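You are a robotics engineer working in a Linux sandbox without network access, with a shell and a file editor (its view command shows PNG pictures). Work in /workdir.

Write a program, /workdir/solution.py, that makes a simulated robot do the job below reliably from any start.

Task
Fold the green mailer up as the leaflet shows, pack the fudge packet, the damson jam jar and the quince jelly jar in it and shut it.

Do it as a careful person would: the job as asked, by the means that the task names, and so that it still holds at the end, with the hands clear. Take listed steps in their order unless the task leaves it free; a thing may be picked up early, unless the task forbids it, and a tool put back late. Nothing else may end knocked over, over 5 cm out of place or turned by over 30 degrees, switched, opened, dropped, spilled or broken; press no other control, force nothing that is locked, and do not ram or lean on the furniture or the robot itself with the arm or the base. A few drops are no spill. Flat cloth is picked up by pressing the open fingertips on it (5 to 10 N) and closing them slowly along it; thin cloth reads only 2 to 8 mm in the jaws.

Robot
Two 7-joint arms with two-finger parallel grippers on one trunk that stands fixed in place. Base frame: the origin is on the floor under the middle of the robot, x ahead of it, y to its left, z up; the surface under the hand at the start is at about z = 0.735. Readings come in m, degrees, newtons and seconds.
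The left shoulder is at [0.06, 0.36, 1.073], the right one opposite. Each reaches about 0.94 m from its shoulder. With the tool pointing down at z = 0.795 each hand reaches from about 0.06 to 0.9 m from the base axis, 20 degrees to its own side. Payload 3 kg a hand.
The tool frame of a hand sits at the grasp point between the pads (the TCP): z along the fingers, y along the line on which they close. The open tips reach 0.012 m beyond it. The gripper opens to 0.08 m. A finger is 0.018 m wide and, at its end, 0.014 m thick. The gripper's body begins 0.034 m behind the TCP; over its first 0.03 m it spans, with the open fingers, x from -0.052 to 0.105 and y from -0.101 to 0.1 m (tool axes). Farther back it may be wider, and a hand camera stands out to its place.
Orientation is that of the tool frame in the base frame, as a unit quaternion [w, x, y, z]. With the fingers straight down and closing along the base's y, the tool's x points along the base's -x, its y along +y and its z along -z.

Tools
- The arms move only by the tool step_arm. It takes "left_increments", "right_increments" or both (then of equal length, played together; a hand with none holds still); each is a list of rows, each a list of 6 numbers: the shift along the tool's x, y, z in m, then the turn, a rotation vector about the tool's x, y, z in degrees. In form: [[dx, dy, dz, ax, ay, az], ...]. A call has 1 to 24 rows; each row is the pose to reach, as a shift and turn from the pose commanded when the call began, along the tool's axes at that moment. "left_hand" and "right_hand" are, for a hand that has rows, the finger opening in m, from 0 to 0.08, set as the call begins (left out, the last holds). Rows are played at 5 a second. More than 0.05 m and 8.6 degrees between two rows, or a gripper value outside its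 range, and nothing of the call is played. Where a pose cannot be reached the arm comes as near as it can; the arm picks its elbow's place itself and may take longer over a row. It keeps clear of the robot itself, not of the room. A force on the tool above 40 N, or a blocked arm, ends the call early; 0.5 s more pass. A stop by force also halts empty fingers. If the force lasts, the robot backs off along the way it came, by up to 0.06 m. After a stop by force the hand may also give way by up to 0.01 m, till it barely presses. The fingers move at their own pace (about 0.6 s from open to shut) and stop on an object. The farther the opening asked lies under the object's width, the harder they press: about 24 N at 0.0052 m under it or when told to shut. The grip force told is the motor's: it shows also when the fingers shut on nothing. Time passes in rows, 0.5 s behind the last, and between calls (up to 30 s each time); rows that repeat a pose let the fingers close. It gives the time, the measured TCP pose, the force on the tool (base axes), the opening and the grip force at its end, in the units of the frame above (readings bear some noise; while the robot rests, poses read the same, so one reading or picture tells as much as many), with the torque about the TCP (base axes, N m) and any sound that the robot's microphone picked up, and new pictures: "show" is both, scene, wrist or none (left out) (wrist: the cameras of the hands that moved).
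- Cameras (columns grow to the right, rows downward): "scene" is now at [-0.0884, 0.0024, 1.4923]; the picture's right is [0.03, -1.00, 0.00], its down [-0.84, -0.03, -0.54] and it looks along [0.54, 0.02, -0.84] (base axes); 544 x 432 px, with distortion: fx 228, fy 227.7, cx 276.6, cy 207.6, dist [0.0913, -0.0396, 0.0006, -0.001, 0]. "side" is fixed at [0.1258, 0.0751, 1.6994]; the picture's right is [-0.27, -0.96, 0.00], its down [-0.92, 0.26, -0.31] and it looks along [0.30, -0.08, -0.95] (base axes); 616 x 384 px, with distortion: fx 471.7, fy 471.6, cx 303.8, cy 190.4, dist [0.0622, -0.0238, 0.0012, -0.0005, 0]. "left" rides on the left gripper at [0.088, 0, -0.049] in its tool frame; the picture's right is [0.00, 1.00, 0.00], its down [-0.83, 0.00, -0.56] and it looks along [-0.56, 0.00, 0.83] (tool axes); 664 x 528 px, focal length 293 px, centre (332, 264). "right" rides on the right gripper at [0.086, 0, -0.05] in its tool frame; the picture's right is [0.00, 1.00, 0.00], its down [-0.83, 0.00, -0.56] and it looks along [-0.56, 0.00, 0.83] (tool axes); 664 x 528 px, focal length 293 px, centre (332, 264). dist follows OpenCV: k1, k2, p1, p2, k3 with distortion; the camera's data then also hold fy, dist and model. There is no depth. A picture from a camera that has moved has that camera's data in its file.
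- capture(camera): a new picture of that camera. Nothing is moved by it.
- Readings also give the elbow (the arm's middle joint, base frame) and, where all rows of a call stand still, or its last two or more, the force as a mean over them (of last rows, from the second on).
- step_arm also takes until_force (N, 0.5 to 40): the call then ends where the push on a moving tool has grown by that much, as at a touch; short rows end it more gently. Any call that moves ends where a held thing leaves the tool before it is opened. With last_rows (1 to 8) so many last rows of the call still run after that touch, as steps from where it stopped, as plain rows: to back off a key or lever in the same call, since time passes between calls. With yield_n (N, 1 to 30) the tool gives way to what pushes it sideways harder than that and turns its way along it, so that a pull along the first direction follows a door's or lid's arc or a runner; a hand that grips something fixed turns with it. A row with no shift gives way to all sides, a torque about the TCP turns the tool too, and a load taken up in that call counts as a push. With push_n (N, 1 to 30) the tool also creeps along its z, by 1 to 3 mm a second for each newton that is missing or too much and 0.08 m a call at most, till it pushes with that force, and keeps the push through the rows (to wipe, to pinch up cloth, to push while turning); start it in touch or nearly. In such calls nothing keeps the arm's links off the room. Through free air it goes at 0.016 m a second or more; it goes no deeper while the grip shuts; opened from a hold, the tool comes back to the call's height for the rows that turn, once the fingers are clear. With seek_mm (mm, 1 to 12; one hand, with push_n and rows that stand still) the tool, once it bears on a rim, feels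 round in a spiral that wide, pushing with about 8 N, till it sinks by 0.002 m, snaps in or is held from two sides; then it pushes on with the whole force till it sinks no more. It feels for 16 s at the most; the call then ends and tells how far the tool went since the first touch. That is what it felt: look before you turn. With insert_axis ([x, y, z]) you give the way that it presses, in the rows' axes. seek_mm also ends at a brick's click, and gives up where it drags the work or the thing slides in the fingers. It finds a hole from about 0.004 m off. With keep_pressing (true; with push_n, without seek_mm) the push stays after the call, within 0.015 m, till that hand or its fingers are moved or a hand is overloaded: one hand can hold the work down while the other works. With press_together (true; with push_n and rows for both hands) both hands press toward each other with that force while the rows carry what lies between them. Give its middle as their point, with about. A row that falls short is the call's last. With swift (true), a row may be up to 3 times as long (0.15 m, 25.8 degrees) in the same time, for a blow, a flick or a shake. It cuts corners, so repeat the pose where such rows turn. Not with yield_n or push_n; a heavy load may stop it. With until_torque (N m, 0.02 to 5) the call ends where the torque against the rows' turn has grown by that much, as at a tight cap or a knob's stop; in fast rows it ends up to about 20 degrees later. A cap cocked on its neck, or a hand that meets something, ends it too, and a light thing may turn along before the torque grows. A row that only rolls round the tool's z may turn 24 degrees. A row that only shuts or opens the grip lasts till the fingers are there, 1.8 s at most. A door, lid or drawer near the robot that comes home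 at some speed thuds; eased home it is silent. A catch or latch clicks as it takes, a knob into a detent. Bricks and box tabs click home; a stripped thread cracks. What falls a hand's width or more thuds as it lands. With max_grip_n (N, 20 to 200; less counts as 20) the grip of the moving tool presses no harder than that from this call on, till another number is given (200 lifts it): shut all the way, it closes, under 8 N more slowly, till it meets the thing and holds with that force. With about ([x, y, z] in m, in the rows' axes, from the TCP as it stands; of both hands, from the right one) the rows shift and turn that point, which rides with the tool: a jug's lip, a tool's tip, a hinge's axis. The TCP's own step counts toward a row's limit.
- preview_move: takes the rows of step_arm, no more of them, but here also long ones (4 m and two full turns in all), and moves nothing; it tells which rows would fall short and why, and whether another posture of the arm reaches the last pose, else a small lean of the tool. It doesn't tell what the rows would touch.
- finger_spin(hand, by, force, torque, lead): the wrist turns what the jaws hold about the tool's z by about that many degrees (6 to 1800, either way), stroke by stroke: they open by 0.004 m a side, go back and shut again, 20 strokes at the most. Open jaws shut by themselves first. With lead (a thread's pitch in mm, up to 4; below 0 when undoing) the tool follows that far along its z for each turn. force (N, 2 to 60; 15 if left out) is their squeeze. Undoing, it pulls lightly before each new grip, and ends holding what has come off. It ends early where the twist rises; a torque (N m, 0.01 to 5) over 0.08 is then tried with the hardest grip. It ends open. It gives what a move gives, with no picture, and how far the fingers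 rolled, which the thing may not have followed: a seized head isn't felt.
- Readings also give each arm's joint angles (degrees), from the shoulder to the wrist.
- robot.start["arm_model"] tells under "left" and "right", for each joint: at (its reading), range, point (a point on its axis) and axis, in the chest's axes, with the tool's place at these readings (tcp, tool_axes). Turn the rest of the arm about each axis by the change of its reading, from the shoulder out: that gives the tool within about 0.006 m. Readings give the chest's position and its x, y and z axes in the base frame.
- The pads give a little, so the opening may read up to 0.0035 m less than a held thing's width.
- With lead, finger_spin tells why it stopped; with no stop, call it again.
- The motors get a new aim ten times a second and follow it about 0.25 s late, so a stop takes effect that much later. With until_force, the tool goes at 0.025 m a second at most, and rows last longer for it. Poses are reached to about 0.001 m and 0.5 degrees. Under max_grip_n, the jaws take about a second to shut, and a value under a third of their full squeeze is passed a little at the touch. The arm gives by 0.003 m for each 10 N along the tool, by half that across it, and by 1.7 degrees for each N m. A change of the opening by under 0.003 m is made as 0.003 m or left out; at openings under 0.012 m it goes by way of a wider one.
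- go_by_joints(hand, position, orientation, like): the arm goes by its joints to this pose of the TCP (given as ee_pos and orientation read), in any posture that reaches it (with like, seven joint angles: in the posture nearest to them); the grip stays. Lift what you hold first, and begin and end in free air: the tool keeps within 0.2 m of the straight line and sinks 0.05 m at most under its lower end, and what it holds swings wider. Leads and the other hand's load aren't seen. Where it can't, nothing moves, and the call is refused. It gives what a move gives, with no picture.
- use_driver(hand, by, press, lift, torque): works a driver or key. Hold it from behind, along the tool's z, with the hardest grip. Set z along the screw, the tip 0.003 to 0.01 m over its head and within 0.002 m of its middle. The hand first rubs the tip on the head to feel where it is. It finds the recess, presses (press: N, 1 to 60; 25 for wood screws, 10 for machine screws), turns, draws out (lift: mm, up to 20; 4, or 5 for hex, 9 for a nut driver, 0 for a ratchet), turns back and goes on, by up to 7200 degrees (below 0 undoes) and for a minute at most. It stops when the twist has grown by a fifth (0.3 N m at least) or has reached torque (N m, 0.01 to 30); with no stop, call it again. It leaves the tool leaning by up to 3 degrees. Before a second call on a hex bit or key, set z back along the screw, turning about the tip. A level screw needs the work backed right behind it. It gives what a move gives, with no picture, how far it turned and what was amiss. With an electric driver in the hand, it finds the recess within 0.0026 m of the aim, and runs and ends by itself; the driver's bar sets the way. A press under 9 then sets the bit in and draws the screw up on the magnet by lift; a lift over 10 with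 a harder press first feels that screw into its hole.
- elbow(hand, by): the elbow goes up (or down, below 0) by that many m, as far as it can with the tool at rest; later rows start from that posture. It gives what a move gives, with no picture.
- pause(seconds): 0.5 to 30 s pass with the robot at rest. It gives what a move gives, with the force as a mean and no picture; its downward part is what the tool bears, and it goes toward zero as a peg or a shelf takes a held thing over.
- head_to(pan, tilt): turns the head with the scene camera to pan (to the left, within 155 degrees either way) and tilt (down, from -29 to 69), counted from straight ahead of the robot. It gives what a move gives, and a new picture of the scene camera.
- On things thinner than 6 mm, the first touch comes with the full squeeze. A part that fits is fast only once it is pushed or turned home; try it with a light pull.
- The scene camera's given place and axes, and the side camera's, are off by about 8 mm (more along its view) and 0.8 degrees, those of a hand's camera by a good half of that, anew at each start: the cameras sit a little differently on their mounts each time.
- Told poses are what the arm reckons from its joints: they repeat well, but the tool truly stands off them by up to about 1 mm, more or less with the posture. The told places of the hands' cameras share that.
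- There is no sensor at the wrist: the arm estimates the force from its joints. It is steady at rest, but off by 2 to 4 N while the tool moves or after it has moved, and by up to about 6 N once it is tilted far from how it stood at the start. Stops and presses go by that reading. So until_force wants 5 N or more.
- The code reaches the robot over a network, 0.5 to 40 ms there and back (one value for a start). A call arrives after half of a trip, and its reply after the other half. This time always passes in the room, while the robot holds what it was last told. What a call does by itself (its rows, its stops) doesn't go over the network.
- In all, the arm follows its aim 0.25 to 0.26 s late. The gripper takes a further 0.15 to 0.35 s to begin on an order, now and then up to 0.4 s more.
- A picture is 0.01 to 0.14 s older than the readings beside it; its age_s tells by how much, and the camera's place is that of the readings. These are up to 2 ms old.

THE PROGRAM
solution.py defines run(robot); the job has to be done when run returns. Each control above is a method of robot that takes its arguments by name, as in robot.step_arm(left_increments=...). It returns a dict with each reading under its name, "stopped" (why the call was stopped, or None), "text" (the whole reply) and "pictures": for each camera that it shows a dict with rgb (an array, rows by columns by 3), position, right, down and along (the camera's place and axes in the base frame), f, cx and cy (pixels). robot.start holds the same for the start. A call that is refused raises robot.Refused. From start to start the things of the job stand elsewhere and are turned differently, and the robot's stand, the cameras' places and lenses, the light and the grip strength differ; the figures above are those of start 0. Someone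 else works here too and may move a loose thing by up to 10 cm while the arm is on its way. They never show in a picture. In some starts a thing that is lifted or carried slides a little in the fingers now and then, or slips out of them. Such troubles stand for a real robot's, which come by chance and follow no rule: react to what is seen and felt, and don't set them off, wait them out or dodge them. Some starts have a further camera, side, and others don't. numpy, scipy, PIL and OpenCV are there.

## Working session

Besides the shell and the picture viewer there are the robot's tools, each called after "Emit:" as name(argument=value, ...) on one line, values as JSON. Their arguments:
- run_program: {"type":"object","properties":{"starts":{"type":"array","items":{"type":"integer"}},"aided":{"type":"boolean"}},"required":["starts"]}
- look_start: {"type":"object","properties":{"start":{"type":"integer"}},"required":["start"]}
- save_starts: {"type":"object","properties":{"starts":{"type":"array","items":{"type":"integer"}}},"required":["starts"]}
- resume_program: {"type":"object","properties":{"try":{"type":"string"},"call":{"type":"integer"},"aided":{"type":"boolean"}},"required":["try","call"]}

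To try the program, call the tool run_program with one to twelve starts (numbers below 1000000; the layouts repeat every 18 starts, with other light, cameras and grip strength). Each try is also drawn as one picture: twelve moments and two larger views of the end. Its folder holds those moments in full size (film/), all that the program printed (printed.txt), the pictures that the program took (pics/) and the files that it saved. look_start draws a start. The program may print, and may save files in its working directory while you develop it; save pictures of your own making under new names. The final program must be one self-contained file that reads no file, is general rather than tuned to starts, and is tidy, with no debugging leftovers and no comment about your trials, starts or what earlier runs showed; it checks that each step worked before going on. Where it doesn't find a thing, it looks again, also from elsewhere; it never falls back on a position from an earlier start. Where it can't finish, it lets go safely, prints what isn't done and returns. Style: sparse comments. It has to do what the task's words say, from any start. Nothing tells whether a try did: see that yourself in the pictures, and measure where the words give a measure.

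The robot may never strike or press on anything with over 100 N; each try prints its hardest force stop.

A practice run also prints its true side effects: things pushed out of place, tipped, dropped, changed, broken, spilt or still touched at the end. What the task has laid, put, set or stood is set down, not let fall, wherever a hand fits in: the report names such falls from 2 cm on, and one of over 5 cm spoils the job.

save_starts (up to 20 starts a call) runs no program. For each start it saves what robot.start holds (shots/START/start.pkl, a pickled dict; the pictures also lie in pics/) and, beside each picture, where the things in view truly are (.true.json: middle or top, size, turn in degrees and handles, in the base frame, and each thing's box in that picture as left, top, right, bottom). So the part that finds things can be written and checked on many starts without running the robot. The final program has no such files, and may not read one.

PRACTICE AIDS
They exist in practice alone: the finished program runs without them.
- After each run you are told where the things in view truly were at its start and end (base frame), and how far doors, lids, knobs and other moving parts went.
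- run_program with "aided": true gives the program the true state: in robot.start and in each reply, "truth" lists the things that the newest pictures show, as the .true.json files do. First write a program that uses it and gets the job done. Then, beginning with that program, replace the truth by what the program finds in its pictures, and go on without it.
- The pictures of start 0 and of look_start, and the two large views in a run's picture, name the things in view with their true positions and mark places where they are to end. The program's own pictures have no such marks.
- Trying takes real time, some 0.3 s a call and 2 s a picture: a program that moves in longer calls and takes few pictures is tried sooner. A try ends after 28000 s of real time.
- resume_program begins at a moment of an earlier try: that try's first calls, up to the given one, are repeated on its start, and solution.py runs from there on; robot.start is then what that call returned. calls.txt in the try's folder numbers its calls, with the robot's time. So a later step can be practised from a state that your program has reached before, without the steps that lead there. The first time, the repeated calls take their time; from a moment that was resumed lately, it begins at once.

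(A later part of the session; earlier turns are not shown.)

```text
truly, at the end (base frame, m): green mailer middle [0.468, 0.011, 0.736], turned 88.0 degrees; fudge packet middle [0.461, -0.032, 0.747], turned 0.0 degrees; green mailer inside top [0.464, 0.011, 0.738], turned 88.0 degrees; quince jelly jar middle [0.448, 0.011, 0.758], turned 91.0 degrees; green mailer right wall top middle [0.47, 0.099, 0.799], turned to 90.5 degrees (shut 90.0, open 0.0); green mailer left wall top middle [0.466, -0.077, 0.799], turned to 91.6 degrees (shut 90.0, open 0.0); green mailer right outer wall middle [0.47, 0.102, 0.768], turned to 89.6 degrees (shut 90.0, open 0.0); green mailer left outer wall middle [0.465, -0.08, 0.768], turned to 89.6 degrees (shut 90.0, open 0.0); green mailer right inner wall middle [0.47, 0.095, 0.769], turned to 88.8 degrees (shut 90.0, open 0.0); green mailer right lid wing middle [0.468, 0.089, 0.774], turned to 94.1 degrees (shut 90.0, open 0.0); green mailer right back ear middle [0.443, 0.099, 0.766], turned to 89.4 degrees (shut 90.0, open 0.0); green mailer left front ear middle [0.494, -0.077, 0.767], turned to 89.4 degrees (shut 90.0, open 0.0); green mailer left lid wing middle [0.464, -0.068, 0.774], turned to 91.8 degrees (shut 90.0, open 0.0); green mailer left inner wall middle [0.466, -0.073, 0.769], turned to 87.7 degrees (shut 90.0, open 0.0); green mailer left back ear middle [0.439, -0.076, 0.766], turned to 89.4 degrees (shut 90.0, open 0.0); green mailer lid middle [0.468, 0.011, 0.797], turned to 91.5 degrees (shut 90.0, open 0.0)
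truly, parts that move: green mailer right front ear turns from 90 (shut) to 0 (open) degrees: -0 at the start, -0 to 155.9 on the way, 89.4 at the end; green mailer left lid wing turns from 90 (shut) to 0 (open) degrees: 0 at the start, -0.1 to 154.3 on the way, 91.8 at the end; green mailer left back ear turns from 90 (shut) to 0 (open) degrees: 0 at the start, 0 to 133.8 on the way, 89.4 at the end; green mailer right inner wall turns from 90 (shut) to 0 (open) degrees: -0 at the start, -0 to 111.1 on the way, 88.8 at the end; green mailer lid turns from 90 (shut) to 0 (open) degrees: -0 at the start, -2.2 to 91.5 on the way, 91.5 at the end; green mailer right wall top turns from 90 (shut) to 0 (open) degrees: -0 at the start, -0.1 to 99.2 on the way, 90.5 at the end; green mailer left outer wall turns from 90 (shut) to 0 (open) degrees: -0 at the start, -0.1 to 112.1 on the way, 89.6 at the end; green mailer right outer wall turns from 90 (shut) to 0 (open) degrees: -0 at the start, -0.3 to 111.7 on the way, 89.6 at the end
The mailer is folded, packed and shut.

start 117: the program ran to its end; ended at 962 s after 536 calls; force stops 1, the hardest at 55 N; side effects: none; picture: runs/175_start117/film.png
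truly, at the start (base frame, m): green mailer middle [0.445, 0.136, 0.736], turned 106.0 degrees; fudge packet middle [0.4, -0.346, 0.744], turned -40.0 degrees; green mailer inside top [0.442, 0.135, 0.738], turned 106.0 degrees; damson jam jar middle [0.469, 0.361, 0.755], turned -94.0 degrees; quince jelly jar middle [0.351, 0.422, 0.755], turned -51.0 degrees; green mailer right inner wall middle [0.392, 0.319, 0.736], turned to -0.0 degrees (shut 90.0, open 0.0); green mailer left back ear middle [0.4, 0.009, 0.736], turned to 0.0 degrees (shut 90.0, open 0.0); green mailer left wall top middle [0.489, -0.015, 0.736], turned to -0.0 degrees (shut 90.0, open 0.0); green mailer left inner wall middle [0.499, -0.048, 0.736], turned to -0.0 degrees (shut 90.0, open 0.0); green mailer left outer wall middle [0.48, 0.018, 0.736], turned to -0.0 degrees (shut 90.0, open 0.0); green mailer left lid wing middle [0.321, -0.007, 0.736], turned to 0.0 degrees (shut 90.0, open 0.0); green mailer right wall top middle [0.401, 0.287, 0.736], turned to -0.0 degrees (shut 90.0, open 0.0); green mailer right front ear middle [0.491, 0.262, 0.736], turned to -0.0 degrees (shut 90.0, open 0.0); green mailer right outer wall middle [0.411, 0.253, 0.736], turned to -0.0 degrees (shut 90.0, open 0.0); green mailer back wall middle [0.368, 0.113, 0.736], turned to -0.0 degrees (shut 90.0, open 0.0); green mailer left front ear middle [0.552, 0.053, 0.736], turned to -0.0 degrees (shut 90.0, open 0.0)
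truly, at the end (base frame, m): green mailer middle [0.463, 0.013, 0.736], turned 86.0 degrees; fudge packet middle [0.455, -0.029, 0.747], turned -3.0 degrees; green mailer inside top [0.459, 0.013, 0.738], turned 86.0 degrees; damson jam jar middle [0.445, 0.017, 0.758], turned -97.0 degrees; quince jelly jar middle [0.479, 0.045, 0.758], turned -92.0 degrees; green mailer right wall top middle [0.468, 0.101, 0.799], turned to 90.6 degrees (shut 90.0, open 0.0); green mailer left wall top middle [0.457, -0.074, 0.799], turned to 92.0 degrees (shut 90.0, open 0.0); green mailer right outer wall middle [0.469, 0.104, 0.768], turned to 89.6 degrees (shut 90.0, open 0.0); green mailer right back ear middle [0.442, 0.102, 0.766], turned to 89.4 degrees (shut 90.0, open 0.0); green mailer right inner wall middle [0.468, 0.097, 0.769], turned to 88.7 degrees (shut 90.0, open 0.0); green mailer right lid wing middle [0.466, 0.091, 0.774], turned to 94.0 degrees (shut 90.0, open 0.0); green mailer left outer wall middle [0.457, -0.078, 0.768], turned to 89.6 degrees (shut 90.0, open 0.0); green mailer right front ear middle [0.496, 0.099, 0.767], turned to 89.4 degrees (shut 90.0, open 0.0); green mailer left front ear middle [0.485, -0.076, 0.767], turned to 89.4 degrees (shut 90.0, open 0.0); green mailer left inner wall middle [0.457, -0.071, 0.769], turned to 87.3 degrees (shut 90.0, open 0.0); green mailer left lid wing middle [0.456, -0.065, 0.774], turned to 93.1 degrees (shut 90.0, open 0.0)
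truly, parts that move: green mailer right inner wall turns from 90 (shut) to 0 (open) degrees: -0 at the start, -0 to 111.4 on the way, 88.7 at the end; green mailer left back ear turns from 90 (shut) to 0 (open) degrees: 0 at the start, 0 to 134.5 on the way, 89.4 at the end; green mailer left wall top turns from 90 (shut) to 0 (open) degrees: -0 at the start, -0.1 to 92.2 on the way, 92 at the end; green mailer left inner wall turns from 90 (shut) to 0 (open) degrees: -0 at the start, -0 to 117 on the way, 87.3 at the end; green mailer left outer wall turns from 90 (shut) to 0 (open) degrees: -0 at the start, -0 to 113.1 on the way, 89.6 at the end; green mailer left lid wing turns from 90 (shut) to 0 (open) degrees: 0 at the start, 0 to 156.1 on the way, 93.1 at the end; green mailer right wall top turns from 90 (shut) to 0 (open) degrees: -0 at the start, -0 to 99.3 on the way, 90.6 at the end; green mailer right front ear turns from 90 (shut) to 0 (open) degrees: -0 at the start, -0 to 155.6 on the way, 89.4 at the end
The mailer is folded, packed and shut.

start 118: the program ran to its end; ended at 943 s after 516 calls; force stops 0; side effects: none; picture: runs/175_start118/film.png
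truly, at the start (base frame, m): green mailer middle [0.458, 0.021, 0.736], turned 76.0 degrees; fudge packet middle [0.352, -0.235, 0.744], turned -80.0 degrees; green mailer inside top [0.454, 0.022, 0.738], turned 76.0 degrees; damson jam jar middle [0.339, 0.285, 0.755], turned -125.0 degrees; quince jelly jar middle [0.351, 0.407, 0.755], turned -57.0 degrees; green mailer right inner wall middle [0.503, 0.207, 0.736], turned to -0.0 degrees (shut 90.0, open 0.0); green mailer left front ear middle [0.51, -0.103, 0.736], turned to -0.0 degrees (shut 90.0, open 0.0); leaflet middle [0.794, 0.038, 0.868], turned -89.0 degrees; green mailer right wall top middle [0.495, 0.174, 0.736], turned to -0.0 degrees (shut 90.0, open 0.0); green mailer front wall middle [0.536, 0.002, 0.736], turned to 0.0 degrees (shut 90.0, open 0.0); green mailer left outer wall middle [0.43, -0.098, 0.736], turned to -0.0 degrees (shut 90.0, open 0.0); green mailer right outer wall middle [0.487, 0.14, 0.736], turned to -0.0 degrees (shut 90.0, open 0.0); green mailer left wall top middle [0.422, -0.132, 0.736], turned to -0.0 degrees (shut 90.0, open 0.0); green mailer right back ear middle [0.407, 0.145, 0.736], turned to 0.0 degrees (shut 90.0, open 0.0); green mailer left inner wall middle [0.414, -0.165, 0.736], turned to -0.0 degrees (shut 90.0, open 0.0); green mailer right lid wing middle [0.328, 0.158, 0.736], turned to 0.0 degrees (shut 90.0, open 0.0)
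truly, at the end (base frame, m): green mailer middle [0.471, 0.009, 0.736], turned 87.0 degrees; fudge packet middle [0.463, -0.033, 0.747], turned 176.0 degrees; green mailer inside top [0.467, 0.01, 0.738], turned 87.0 degrees; damson jam jar middle [0.455, 0.01, 0.758], turned -129.0 degrees; quince jelly jar middle [0.487, 0.039, 0.758], turned -91.0 degrees; green mailer left wall top middle [0.466, -0.078, 0.8], turned to 89.1 degrees (shut 90.0, open 0.0); green mailer right wall top middle [0.476, 0.097, 0.8], turned to 90.3 degrees (shut 90.0, open 0.0); green mailer left outer wall middle [0.465, -0.081, 0.768], turned to 89.6 degrees (shut 90.0, open 0.0); green mailer right outer wall middle [0.476, 0.1, 0.768], turned to 89.6 degrees (shut 90.0, open 0.0); green mailer left front ear middle [0.494, -0.08, 0.767], turned to 89.4 degrees (shut 90.0, open 0.0); green mailer left lid wing middle [0.464, -0.069, 0.774], turned to 91.5 degrees (shut 90.0, open 0.0); green mailer left inner wall middle [0.466, -0.074, 0.769], turned to 90.3 degrees (shut 90.0, open 0.0); green mailer right back ear middle [0.449, 0.098, 0.766], turned to 89.4 degrees (shut 90.0, open 0.0); green mailer right inner wall middle [0.476, 0.093, 0.769], turned to 89.1 degrees (shut 90.0, open 0.0); green mailer right lid wing middle [0.474, 0.087, 0.774], turned to 93.9 degrees (shut 90.0, open 0.0); green mailer left back ear middle [0.439, -0.076, 0.766], turned to 89.4 degrees (shut 90.0, open 0.0)
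truly, parts that move: green mailer right inner wall turns from 90 (shut) to 0 (open) degrees: -0 at the start, -0 to 111.1 on the way, 89.1 at the end; green mailer left front ear turns from 90 (shut) to 0 (open) degrees: -0 at the start, -0 to 155.9 on the way, 89.4 at the end; green mailer right wall top turns from 90 (shut) to 0 (open) degrees: -0 at the start, -0.2 to 99.3 on the way, 90.3 at the end; green mailer front wall turns from 90 (shut) to 0 (open) degrees: 0 at the start, -13.2 to 104.7 on the way, 89.2 at the end; green mailer left outer wall turns from 90 (shut) to 0 (open) degrees: -0 at the start, -0.1 to 112.1 on the way, 89.6 at the end; green mailer right outer wall turns from 90 (shut) to 0 (open) degrees: -0 at the start, -0 to 113.1 on the way, 89.6 at the end; green mailer left wall top turns from 90 (shut) to 0 (open) degrees: -0 at the start, -0.1 to 90.2 on the way, 89.1 at the end; green mailer right back ear turns from 90 (shut) to 0 (open) degrees: 0 at the start, 0 to 133.7 on the way, 89.4 at the end
The mailer is folded, packed and shut.

start 119: the program ran to its end; ended at 939 s after 518 calls; force stops 0; side effects: none; picture: runs/175_start119/film.png
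truly, at the start (base frame, m): green mailer middle [0.423, 0.112, 0.736], turned -99.0 degrees; fudge packet middle [0.505, -0.324, 0.744], turned -52.0 degrees; green mailer inside top [0.427, 0.111, 0.738], turned -99.0 degrees; damson jam jar middle [0.315, 0.378, 0.755], turned 64.0 degrees; quince jelly jar middle [0.512, 0.354, 0.755], turned 160.0 degrees; green mailer right lid wing middle [0.564, -0.014, 0.736], turned to 0.0 degrees (shut 90.0, open 0.0); green mailer left inner wall middle [0.453, 0.301, 0.736], turned to -0.0 degrees (shut 90.0, open 0.0); green mailer left wall top middle [0.448, 0.267, 0.736], turned to -0.0 degrees (shut 90.0, open 0.0); green mailer left back ear middle [0.518, 0.207, 0.736], turned to 0.0 degrees (shut 90.0, open 0.0); green mailer right back ear middle [0.484, -0.008, 0.736], turned to 0.0 degrees (shut 90.0, open 0.0); green mailer left outer wall middle [0.442, 0.233, 0.736], turned to -0.0 degrees (shut 90.0, open 0.0); green mailer tuck flap middle [0.655, 0.075, 0.736], turned to -0.0 degrees (shut 90.0, open 0.0); green mailer left lid wing middle [0.596, 0.188, 0.736], turned to 0.0 degrees (shut 90.0, open 0.0); green mailer lid middle [0.58, 0.087, 0.736], turned to -0.0 degrees (shut 90.0, open 0.0); leaflet middle [0.792, 0.13, 0.868], turned -92.0 degrees; green mailer right inner wall middle [0.393, -0.077, 0.736], turned to -0.0 degrees (shut 90.0, open 0.0)
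truly, at the end (base frame, m): green mailer middle [0.469, 0.011, 0.736], turned 86.0 degrees; fudge packet middle [0.46, -0.032, 0.747], turned -1.0 degrees; green mailer inside top [0.465, 0.011, 0.738], turned 86.0 degrees; damson jam jar middle [0.483, 0.042, 0.758], turned 24.0 degrees; quince jelly jar middle [0.45, 0.011, 0.758], turned 156.0 degrees; green mailer right wall top middle [0.475, 0.099, 0.8], turned to 90.1 degrees (shut 90.0, open 0.0); green mailer left wall top middle [0.463, -0.076, 0.8], turned to 89.2 degrees (shut 90.0, open 0.0); green mailer right outer wall middle [0.475, 0.102, 0.768], turned to 89.6 degrees (shut 90.0, open 0.0); green mailer left outer wall middle [0.462, -0.08, 0.768], turned to 89.6 degrees (shut 90.0, open 0.0); green mailer right back ear middle [0.448, 0.1, 0.766], turned to 89.4 degrees (shut 90.0, open 0.0); green mailer left front ear middle [0.49, -0.078, 0.767], turned to 89.4 degrees (shut 90.0, open 0.0); green mailer right inner wall middle [0.474, 0.095, 0.769], turned to 89.2 degrees (shut 90.0, open 0.0); green mailer right lid wing middle [0.472, 0.089, 0.774], turned to 94.6 degrees (shut 90.0, open 0.0); green mailer left lid wing middle [0.461, -0.068, 0.774], turned to 90.8 degrees (shut 90.0, open 0.0); green mailer left inner wall middle [0.463, -0.073, 0.769], turned to 90.2 degrees (shut 90.0, open 0.0); green mailer right front ear middle [0.503, 0.096, 0.767], turned to 89.5 degrees (shut 90.0, open 0.0)
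truly, parts that move: green mailer right lid wing turns from 90 (shut) to 0 (open) degrees: 0 at the start, 0 to 172 on the way, 94.6 at the end; green mailer left inner wall turns from 90 (shut) to 0 (open) degrees: -0 at the start, -0 to 117.5 on the way, 90.2 at the end; green mailer left wall top turns from 90 (shut) to 0 (open) degrees: -0 at the start, -0.2 to 89.5 on the way, 89.2 at the end; green mailer left back ear turns from 90 (shut) to 0 (open) degrees: 0 at the start, 0 to 134 on the way, 89.4 at the end; green mailer right back ear turns from 90 (shut) to 0 (open) degrees: 0 at the start, 0 to 133.5 on the way, 89.4 at the end; green mailer left outer wall turns from 90 (shut) to 0 (open) degrees: -0 at the start, -0.2 to 112.1 on the way, 89.6 at the end; green mailer tuck flap turns from 90 (shut) to 0 (open) degrees: -0 at the start, -0 to 114.2 on the way, 88.1 at the end; green mailer left lid wing turns from 90 (shut) to 0 (open) degrees: 0 at the start, -0.1 to 154.2 on the way, 90.8 at the end
The mailer is folded, packed and shut.

start 120: the program ran to its end; ended at 960 s after 538 calls; force stops 1, the hardest at 40 N; side effects: none; picture: runs/175_start120/film.png
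truly, at the start (base frame, m): green mailer middle [0.546, 0.035, 0.736], turned 119.0 degrees; fudge packet middle [0.486, -0.326, 0.744], turned 70.0 degrees; green mailer inside top [0.543, 0.033, 0.738], turned 119.0 degrees; damson jam jar middle [0.48, 0.433, 0.755], turned -137.0 degrees; quince jelly jar middle [0.571, 0.271, 0.755], turned 5.0 degrees; green mailer left wall top middle [0.623, -0.102, 0.736], turned to -0.0 degrees (shut 90.0, open 0.0); green mailer left inner wall middle [0.64, -0.132, 0.736], turned to -0.0 degrees (shut 90.0, open 0.0); green mailer left outer wall middle [0.606, -0.072, 0.736], turned to -0.0 degrees (shut 90.0, open 0.0); green mailer left back ear middle [0.531, -0.099, 0.736], turned to 0.0 degrees (shut 90.0, open 0.0); green mailer right front ear middle [0.561, 0.168, 0.736], turned to -0.0 degrees (shut 90.0, open 0.0); green mailer left front ear middle [0.668, -0.021, 0.736], turned to -0.0 degrees (shut 90.0, open 0.0); green mailer left lid wing middle [0.458, -0.133, 0.736], turned to 0.0 degrees (shut 90.0, open 0.0); green mailer right inner wall middle [0.452, 0.201, 0.736], turned to -0.0 degrees (shut 90.0, open 0.0); green mailer right wall top middle [0.469, 0.172, 0.736], turned to -0.0 degrees (shut 90.0, open 0.0); green mailer back wall middle [0.476, -0.005, 0.736], turned to -0.0 degrees (shut 90.0, open 0.0); green mailer right outer wall middle [0.486, 0.141, 0.736], turned to -0.0 degrees (shut 90.0, open 0.0)
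truly, at the end (base frame, m): green mailer middle [0.47, 0.011, 0.736], turned 87.0 degrees; green mailer inside top [0.466, 0.011, 0.738], turned 87.0 degrees; quince jelly jar middle [0.451, 0.012, 0.758], turned 2.0 degrees; green mailer right wall top middle [0.475, 0.098, 0.8], turned to 89.9 degrees (shut 90.0, open 0.0); green mailer left wall top middle [0.464, -0.077, 0.8], turned to 89.3 degrees (shut 90.0, open 0.0); green mailer right outer wall middle [0.475, 0.102, 0.768], turned to 89.6 degrees (shut 90.0, open 0.0); green mailer left outer wall middle [0.464, -0.08, 0.768], turned to 89.6 degrees (shut 90.0, open 0.0); green mailer right back ear middle [0.448, 0.1, 0.766], turned to 89.4 degrees (shut 90.0, open 0.0); green mailer left front ear middle [0.492, -0.078, 0.767], turned to 89.4 degrees (shut 90.0, open 0.0); green mailer right inner wall middle [0.475, 0.094, 0.769], turned to 89.4 degrees (shut 90.0, open 0.0); green mailer right lid wing middle [0.473, 0.089, 0.774], turned to 93.3 degrees (shut 90.0, open 0.0); green mailer left inner wall middle [0.465, -0.073, 0.769], turned to 90.0 degrees (shut 90.0, open 0.0); green mailer left lid wing middle [0.463, -0.067, 0.774], turned to 92.9 degrees (shut 90.0, open 0.0); green mailer right front ear middle [0.503, 0.096, 0.767], turned to 89.9 degrees (shut 90.0, open 0.0); green mailer left back ear middle [0.438, -0.075, 0.766], turned to 89.4 degrees (shut 90.0, open 0.0); green mailer lid middle [0.469, 0.011, 0.797], turned to 91.5 degrees (shut 90.0, open 0.0)
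truly, parts that move: green mailer left wall top turns from 90 (shut) to 0 (open) degrees: -0 at the start, -0.2 to 89.6 on the way, 89.3 at the end; green mailer left inner wall turns from 90 (shut) to 0 (open) degrees: -0 at the start, -0 to 117.9 on the way, 90 at the end; green mailer left outer wall turns from 90 (shut) to 0 (open) degrees: -0 at the start, -0.1 to 112.9 on the way, 89.6 at the end; green mailer left back ear turns from 90 (shut) to 0 (open) degrees: 0 at the start, 0 to 134.3 on the way, 89.4 at the end; green mailer right front ear turns from 90 (shut) to 0 (open) degrees: -0 at the start, -0 to 156.2 on the way, 89.9 at the end; green mailer left front ear turns from 90 (shut) to 0 (open) degrees: -0 at the start, -0 to 156.5 on the way, 89.4 at the end; green mailer left lid wing turns from 90 (shut) to 0 (open) degrees: 0 at the start, -0.3 to 157.7 on the way, 92.9 at the end; green mailer right inner wall turns from 90 (shut) to 0 (open) degrees: -0 at the start, -0 to 111.1 on the way, 89.4 at the end
The mailer is folded, packed and shut.

start 121: the program ran to its end; ended at 931 s after 509 calls; force stops 0; side effects: none; picture: runs/175_start121/film.png
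truly, at the start (base frame, m): green mailer middle [0.506, -0.042, 0.736], turned 88.0 degrees; fudge packet middle [0.384, -0.267, 0.744], turned -131.0 degrees; green mailer inside top [0.502, -0.042, 0.738], turned 88.0 degrees; damson jam jar middle [0.414, 0.221, 0.755], turned -154.0 degrees; quince jelly jar middle [0.655, 0.285, 0.755], turned -75.0 degrees; green mailer right inner wall middle [0.513, 0.149, 0.736], turned to -0.0 degrees (shut 90.0, open 0.0); green mailer right wall top middle [0.512, 0.115, 0.736], turned to -0.0 degrees (shut 90.0, open 0.0); green mailer right front ear middle [0.589, 0.063, 0.736], turned to -0.0 degrees (shut 90.0, open 0.0); green mailer right outer wall middle [0.51, 0.08, 0.736], turned to -0.0 degrees (shut 90.0, open 0.0); green mailer right back ear middle [0.431, 0.069, 0.736], turned to 0.0 degrees (shut 90.0, open 0.0); green mailer left inner wall middle [0.499, -0.234, 0.736], turned to -0.0 degrees (shut 90.0, open 0.0); green mailer left wall top middle [0.5, -0.2, 0.736], turned to -0.0 degrees (shut 90.0, open 0.0); green mailer left front ear middle [0.581, -0.154, 0.736], turned to -0.0 degrees (shut 90.0, open 0.0); green mailer left outer wall middle [0.501, -0.165, 0.736], turned to -0.0 degrees (shut 90.0, open 0.0); green mailer front wall middle [0.586, -0.045, 0.736], turned to 0.0 degrees (shut 90.0, open 0.0); leaflet middle [0.789, -0.087, 0.868], turned -88.0 degrees
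truly, at the end (base frame, m): green mailer middle [0.456, 0.008, 0.736], turned 88.0 degrees; fudge packet middle [0.449, -0.034, 0.747], turned -179.0 degrees; green mailer inside top [0.452, 0.008, 0.738], turned 88.0 degrees; damson jam jar middle [0.436, 0.009, 0.758], turned -155.0 degrees; quince jelly jar middle [0.469, 0.041, 0.758], turned -114.0 degrees; green mailer left wall top middle [0.453, -0.08, 0.8], turned to 89.8 degrees (shut 90.0, open 0.0); green mailer right wall top middle [0.459, 0.095, 0.8], turned to 90.4 degrees (shut 90.0, open 0.0); green mailer left outer wall middle [0.452, -0.083, 0.768], turned to 89.6 degrees (shut 90.0, open 0.0); green mailer right outer wall middle [0.459, 0.099, 0.768], turned to 89.6 degrees (shut 90.0, open 0.0); green mailer left front ear middle [0.48, -0.081, 0.767], turned to 89.4 degrees (shut 90.0, open 0.0); green mailer left inner wall middle [0.453, -0.076, 0.769], turned to 89.5 degrees (shut 90.0, open 0.0); green mailer left lid wing middle [0.451, -0.07, 0.774], turned to 92.8 degrees (shut 90.0, open 0.0); green mailer right front ear middle [0.487, 0.094, 0.767], turned to 89.8 degrees (shut 90.0, open 0.0); green mailer right inner wall middle [0.459, 0.092, 0.769], turned to 89.0 degrees (shut 90.0, open 0.0); green mailer right lid wing middle [0.457, 0.085, 0.774], turned to 94.8 degrees (shut 90.0, open 0.0); green mailer right back ear middle [0.432, 0.096, 0.766], turned to 89.4 degrees (shut 90.0, open 0.0)
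truly, parts that move: green mailer right inner wall turns from 90 (shut) to 0 (open) degrees: -0 at the start, -0 to 110.9 on the way, 89 at the end; green mailer right wall top turns from 90 (shut) to 0 (open) degrees: -0 at the start, -0.1 to 99 on the way, 90.4 at the end; green mailer right front ear turns from 90 (shut) to 0 (open) degrees: -0 at the start, -0 to 156.4 on the way, 89.8 at the end; green mailer right outer wall turns from 90 (shut) to 0 (open) degrees: -0 at the start, -0 to 112.9 on the way, 89.6 at the end; green mailer right back ear turns from 90 (shut) to 0 (open) degrees: 0 at the start, 0 to 133.1 on the way, 89.4 at the end; green mailer left inner wall turns from 90 (shut) to 0 (open) degrees: -0 at the start, -0 to 118.2 on the way, 89.5 at the end; green mailer left wall top turns from 90 (shut) to 0 (open) degrees: -0 at the start, -0 to 90.9 on the way, 89.8 at the end; green mailer left front ear turns from 90 (shut) to 0 (open) degrees: -0 at the start, -0 to 154.8 on the way, 89.4 at the end
The mailer is folded, packed and shut.

start 122: the program ran to its end; ended at 950 s after 511 calls; force stops 0; side effects: none; picture: runs/175_start122/film.png
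truly, at the start (base frame, m): green mailer middle [0.446, 0.063, 0.736], turned 109.0 degrees; fudge packet middle [0.436, -0.173, 0.744], turned 37.0 degrees; green mailer inside top [0.443, 0.061, 0.738], turned 109.0 degrees; damson jam jar middle [0.301, 0.231, 0.755], turned 134.0 degrees; quince jelly jar middle [0.355, 0.364, 0.755], turned 63.0 degrees; green mailer right front ear middle [0.485, 0.191, 0.736], turned to -0.0 degrees (shut 90.0, open 0.0); green mailer right inner wall middle [0.384, 0.243, 0.736], turned to -0.0 degrees (shut 90.0, open 0.0); green mailer left wall top middle [0.498, -0.086, 0.736], turned to -0.0 degrees (shut 90.0, open 0.0); green mailer left outer wall middle [0.487, -0.053, 0.736], turned to -0.0 degrees (shut 90.0, open 0.0); green mailer right wall top middle [0.395, 0.211, 0.736], turned to -0.0 degrees (shut 90.0, open 0.0); green mailer left inner wall middle [0.509, -0.118, 0.736], turned to -0.0 degrees (shut 90.0, open 0.0); green mailer left back ear middle [0.408, -0.066, 0.736], turned to 0.0 degrees (shut 90.0, open 0.0); green mailer right outer wall middle [0.406, 0.178, 0.736], turned to -0.0 degrees (shut 90.0, open 0.0); green mailer left front ear middle [0.557, -0.014, 0.736], turned to -0.0 degrees (shut 90.0, open 0.0); green mailer left lid wing middle [0.33, -0.086, 0.736], turned to 0.0 degrees (shut 90.0, open 0.0); green mailer back wall middle [0.37, 0.036, 0.736], turned to -0.0 degrees (shut 90.0, open 0.0)
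truly, at the end (base frame, m): green mailer middle [0.467, 0.018, 0.736], turned 86.0 degrees; fudge packet middle [0.457, -0.026, 0.747], turned -2.0 degrees; green mailer inside top [0.463, 0.018, 0.738], turned 86.0 degrees; damson jam jar middle [0.449, 0.018, 0.758], turned 128.0 degrees; quince jelly jar middle [0.481, 0.049, 0.758], turned 21.0 degrees; green mailer right wall top middle [0.472, 0.105, 0.799], turned to 90.7 degrees (shut 90.0, open 0.0); green mailer left wall top middle [0.461, -0.07, 0.8], turned to 88.2 degrees (shut 90.0, open 0.0); green mailer right outer wall middle [0.472, 0.109, 0.768], turned to 89.6 degrees (shut 90.0, open 0.0); green mailer right back ear middle [0.445, 0.107, 0.766], turned to 89.4 degrees (shut 90.0, open 0.0); green mailer right lid wing middle [0.47, 0.096, 0.774], turned to 93.4 degrees (shut 90.0, open 0.0); green mailer right inner wall middle [0.472, 0.102, 0.769], turned to 88.7 degrees (shut 90.0, open 0.0); green mailer right front ear middle [0.5, 0.104, 0.767], turned to 89.5 degrees (shut 90.0, open 0.0); green mailer left outer wall middle [0.461, -0.073, 0.768], turned to 89.6 degrees (shut 90.0, open 0.0); green mailer left front ear middle [0.489, -0.071, 0.767], turned to 89.4 degrees (shut 90.0, open 0.0); green mailer left lid wing middle [0.46, -0.061, 0.774], turned to 91.1 degrees (shut 90.0, open 0.0); green mailer left inner wall middle [0.461, -0.066, 0.769], turned to 91.1 degrees (shut 90.0, open 0.0)
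truly, parts that move: green mailer right front ear turns from 90 (shut) to 0 (open) degrees: -0 at the start, -0 to 155.2 on the way, 89.5 at the end; green mailer right inner wall turns from 90 (shut) to 0 (open) degrees: -0 at the start, -0 to 112.2 on the way, 88.7 at the end; green mailer left wall top turns from 90 (shut) to 0 (open) degrees: -0 at the start, -0.3 to 89.5 on the way, 88.2 at the end; green mailer left outer wall turns from 90 (shut) to 0 (open) degrees: -0 at the start, -0.2 to 113.2 on the way, 89.6 at the end; green mailer right wall top turns from 90 (shut) to 0 (open) degrees: -0 at the start, -0.1 to 99.3 on the way, 90.7 at the end; green mailer left inner wall turns from 90 (shut) to 0 (open) degrees: -0 at the start, -0 to 119 on the way, 91.1 at the end; green mailer left back ear turns from 90 (shut) to 0 (open) degrees: 0 at the start, 0 to 135.4 on the way, 89.4 at the end; green mailer right outer wall turns from 90 (shut) to 0 (open) degrees: -0 at the start, -0 to 112.1 on the way, 89.6 at the end
The mailer is folded, packed and shut.
```

```bash
cd /workdir; for s in 112 113; do echo == $s; awk '$2<130 || ($2>640 && $2<790) {printf "%s %s %s | ", $1,$2,substr($4,1,4)} END{print ""}' runs/175_start$s/calls.txt; done; ls runs/175_start112/pics | grep png | tr '\n' ' '
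```

```text
== 112
1 1.1 head | 2 3.2 go_b | 3 5.9 go_b | 4 5.9 capt | 5 5.9 capt | 6 8.7 go_b | 7 8.7 capt | 8 13.7 go_b | 9 13.7 capt | 10 18.8 go_b | 11 18.8 capt | 12 21.4 go_b | 13 21.4 capt | 14 26.5 go_b | 15 26.5 capt | 16 31.4 go_b | 17 31.4 capt | 18 54.3 go_b | 19 55.2 step | 20 55.9 step | 21 55.9 capt | 22 56.9 step | 23 56.9 capt | 24 57.6 step | 25 60.0 step | 26 62.4 step | 27 63.5 step | 28 64.2 step | 29 67.5 step | 30 68.4 step | 31 70.1 step | 32 71.4 step | 33 72.7 step | 34 75.3 go_b | 35 78.2 go_b | 36 79.4 step | 37 80.1 step | 38 80.1 capt | 39 81.0 step | 40 81.0 capt | 41 81.8 step | 42 84.2 step | 43 86.5 step | 44 87.7 step | 45 88.4 step | 46 91.7 step | 47 92.6 step | 48 94.3 step | 49 95.6 step | 50 96.9 step | 51 99.5 go_b | 52 101.4 go_b | 53 102.1 step | 54 102.8 step | 55 102.8 capt | 56 103.8 step | 57 103.8 capt | 58 104.5 step | 59 107.2 step | 60 110.7 step | 61 113.2 step | 62 114.1 step | 63 115.8 step | 64 116.9 step | 65 117.7 step | 66 121.4 step | 67 122.3 step | 68 124.0 step | 69 125.3 step | 70 126.6 step | 71 129.0 go_b | 72 129.0 capt | 73 129.1 capt | 74 129.1 capt | 331 645.1 go_b | 332 645.1 capt | 333 645.1 capt | 334 645.1 capt | 335 651.5 go_b | 336 652.7 step | 337 653.5 step | 338 653.5 capt | 339 654.4 step | 340 654.4 capt | 341 655.1 step | 342 657.6 step | 343 658.9 step | 344 660.0 step | 345 660.7 go_b | 346 661.4 step | 347 662.1 step | 348 662.1 capt | 349 663.4 step | 350 663.4 capt | 351 664.2 step | 352 666.9 step | 353 670.6 step | 354 672.7 step | 355 674.4 step | 356 676.5 step | 357 677.6 step | 358 679.2 step | 359 681.7 step | 360 681.7 capt | 361 681.7 capt | 362 683.1 step | 363 685.3 go_b | 364 687.2 step | 365 689.6 step | 366 690.5 step | 367 692.0 step | 368 693.5 step | 369 694.6 step | 370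 699.3 go_b | 371 705.7 go_b | 372 707.0 step | 373 707.7 step | 374 707.7 capt | 375 708.6 step | 376 708.6 capt | 377 709.4 step | 378 711.1 step | 379 713.5 step | 380 714.6 step | 381 716.1 step | 382 719.8 step | 383 719.8 capt | 384 719.8 capt | 385 721.3 step | 386 723.0 go_b | 387 724.1 step | 388 727.1 step | 389 728.8 step | 390 730.5 step | 391 731.8 step | 392 732.9 step | 393 737.9 go_b | 394 737.9 capt | 395 737.9 capt | 396 737.9 capt | 397 738.1 capt | 398 738.1 capt | 399 744.2 go_b | 400 745.4 step | 401 746.1 step | 402 746.1 capt | 403 747.0 step | 404 747.0 capt | 405 747.8 step | 406 749.5 step | 407 751.9 step | 408 753.0 step | 409 754.5 step | 410 758.2 step | 411 758.2 capt | 412 758.2 capt | 413 759.7 step | 414 761.3 go_b | 415 762.4 step | 416 765.5 step | 417 766.6 step | 418 768.3 step | 419 769.6 step | 420 770.7 step | 421 775.6 go_b | 422 775.6 capt | 423 775.6 capt | 424 775.6 capt | 425 775.8 capt | 426 775.8 capt | 427 775.9 capt | 428 775.9 capt | 429 775.9 capt | 430 777.0 step | 431 780.1 go_b | 432 781.3 step | 433 782.4 step | 434 784.3 step | 435 785.5 go_b | 436 787.0 step | 437 788.1 step | 
== 113
1 1.1 head | 2 3.4 go_b | 3 6.0 go_b | 4 6.0 capt | 5 6.1 capt | 6 8.8 go_b | 7 8.9 capt | 8 14.0 go_b | 9 14.0 capt | 10 19.1 go_b | 11 19.2 capt | 12 21.8 go_b | 13 21.8 capt | 14 26.9 go_b | 15 27.0 capt | 16 31.8 go_b | 17 31.9 capt | 18 53.8 go_b | 19 54.5 step | 20 55.2 step | 21 55.2 capt | 22 56.2 step | 23 56.2 capt | 24 57.0 step | 25 59.5 step | 26 62.0 step | 27 63.2 step | 28 63.9 step | 29 66.0 step | 30 67.0 step | 31 68.7 step | 32 69.9 step | 33 71.2 step | 34 73.8 go_b | 35 75.7 go_b | 36 76.4 step | 37 77.1 step | 38 77.2 capt | 39 78.1 step | 40 78.2 capt | 41 78.9 step | 42 82.1 step | 43 83.5 step | 44 85.1 step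 | 45 86.0 go_b | 46 86.7 step | 47 87.5 step | 48 87.5 capt | 49 88.5 step | 50 88.5 capt | 51 89.3 step | 52 92.0 step | 53 95.2 step | 54 97.1 step | 55 98.3 step | 56 99.0 step | 57 102.9 step | 58 103.9 step | 59 105.4 step | 60 106.8 step | 61 108.1 step | 62 110.6 go_b | 63 110.6 capt | 64 110.7 capt | 65 110.7 capt | 66 113.3 go_b | 67 115.9 go_b | 68 117.5 step | 69 119.0 step | 70 123.2 step | 71 124.5 step | 72 125.3 step | 73 127.8 go_b | 74 128.6 step | 331 640.5 step | 332 641.7 step | 333 642.6 step | 334 646.2 go_b | 335 647.9 step | 336 648.9 step | 337 650.0 step | 338 651.1 step | 339 652.3 step | 340 653.4 step | 341 654.5 step | 342 655.7 step | 343 656.6 step | 344 659.1 step | 345 660.8 step | 346 661.8 step | 347 666.8 go_b | 348 666.9 capt | 349 666.9 capt | 350 667.0 capt | 351 672.6 go_b | 352 674.1 step | 353 674.8 step | 354 674.8 capt | 355 675.8 step | 356 675.8 capt | 357 676.6 step | 358 679.4 step | 359 682.7 step | 360 684.6 step | 361 685.8 step | 362 687.3 step | 363 689.6 step | 364 689.7 capt | 365 689.7 capt | 366 691.2 step | 367 693.3 go_b | 368 695.2 step | 369 697.7 step | 370 698.6 step | 371 700.1 step | 372 701.7 step | 373 702.8 step | 374 707.5 go_b | 375 713.6 go_b | 376 714.8 step | 377 715.5 step | 378 715.6 capt | 379 716.5 step | 380 716.6 capt | 381 717.4 step | 382 719.1 step | 383 721.7 step | 384 722.8 step | 385 724.4 step | 386 728.1 step | 387 728.1 capt | 388 728.2 capt | 389 729.6 step | 390 731.4 go_b | 391 732.5 step | 392 735.5 step | 393 737.3 step | 394 739.0 step | 395 740.4 step | 396 741.5 step | 397 746.4 go_b | 398 746.5 capt | 399 746.5 capt | 400 746.6 capt | 401 746.8 capt | 402 746.8 capt | 403 753.0 go_b | 404 754.3 step | 405 755.0 step | 406 755.0 capt | 407 756.0 step | 408 756.0 capt | 409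 756.8 step | 410 758.6 step | 411 761.1 step | 412 762.3 step | 413 763.8 step | 414 768.1 step | 415 768.2 capt | 416 768.2 capt | 417 769.7 step | 418 772.2 go_b | 419 773.3 step | 420 776.3 step | 421 778.2 step | 422 780.0 step | 423 781.3 step | 424 782.4 step | 425 787.3 go_b | 426 787.3 capt | 427 787.4 capt | 428 787.4 capt | 429 787.6 capt | 430 787.7 capt | 431 787.7 capt | 432 787.8 capt | 433 787.9 capt | 434 789.0 step | 
000_left.png 000_right.png 000_scene.png 000_side.png 001_scene.png 004_scene.png 005_scene.png 007_left.png 010_left.png 013_left.png 015_right.png 018_right.png 020_right.png 025_left.png 027_left.png 046_left.png 048_left.png 067_right.png 069_right.png 087_left.png 088_right.png 089_scene.png 102_left.png 103_right.png 104_scene.png 116_left.png 117_right.png 118_scene.png 123_right.png 124_scene.png 182_left.png 183_scene.png 189_left.png 190_right.png 191_scene.png 198_left.png 199_scene.png 221_left.png 222_scene.png 233_right.png 234_scene.png 256_right.png 257_scene.png 323_left.png 324_right.png 325_scene.png 367_left.png 368_right.png 369_scene.png 373_right.png 375_right.png 383_right.png 385_right.png 396_left.png 397_scene.png 410_left.png 412_left.png 420_right.png 421_scene.png 431_left.png 432_right.png 433_scene.png 434_left.png 435_right.png 439_left.png 441_left.png 448_right.png 449_scene.png 459_left.png 460_right.png 461_scene.png 462_left.png 463_right.png 464_left.png 465_right.png 466_scene.png 489_left.png 490_right.png 491_scene.png 516_left.png 517_scene.png 525_left.png 526_scene.png 552_left.png 553_right.png 554_scene.png 
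```

View /workdir/runs/175_start112/film.png

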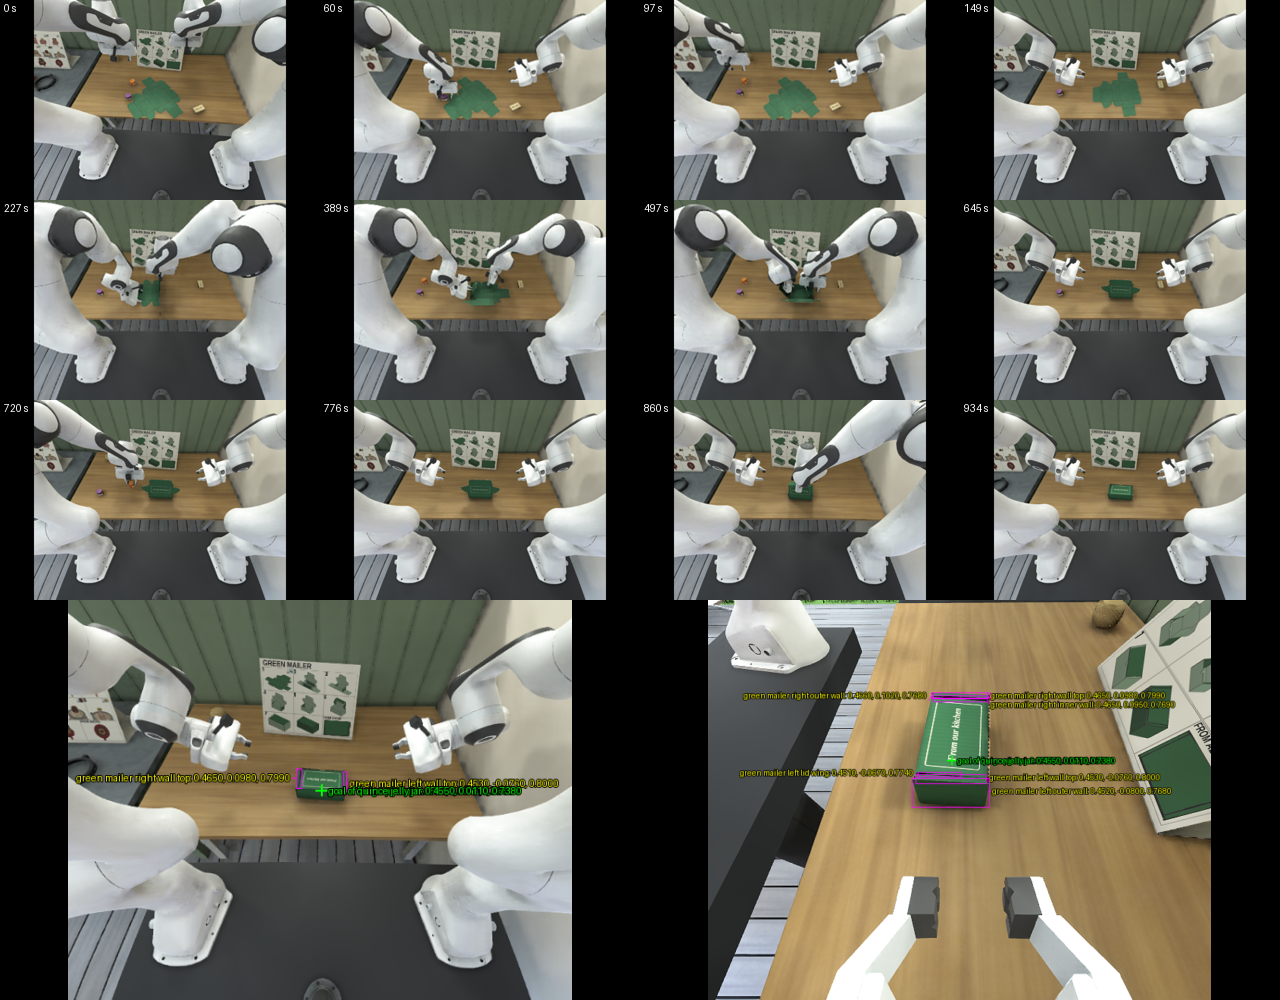

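```bash
cd /workdir; ls; cmp solution.py sol_clean4.py && echo same; ls -d */ | tail -30; ls tries 2>/dev/null | tail -15
```

```text
dev
p
pics
runs
shots
sol_155.py
sol_clean1.py
sol_clean2.py
sol_clean3.py
sol_clean4.py
solution.py
start0
same
dev/
p/
pics/
runs/
shots/
start0/
```

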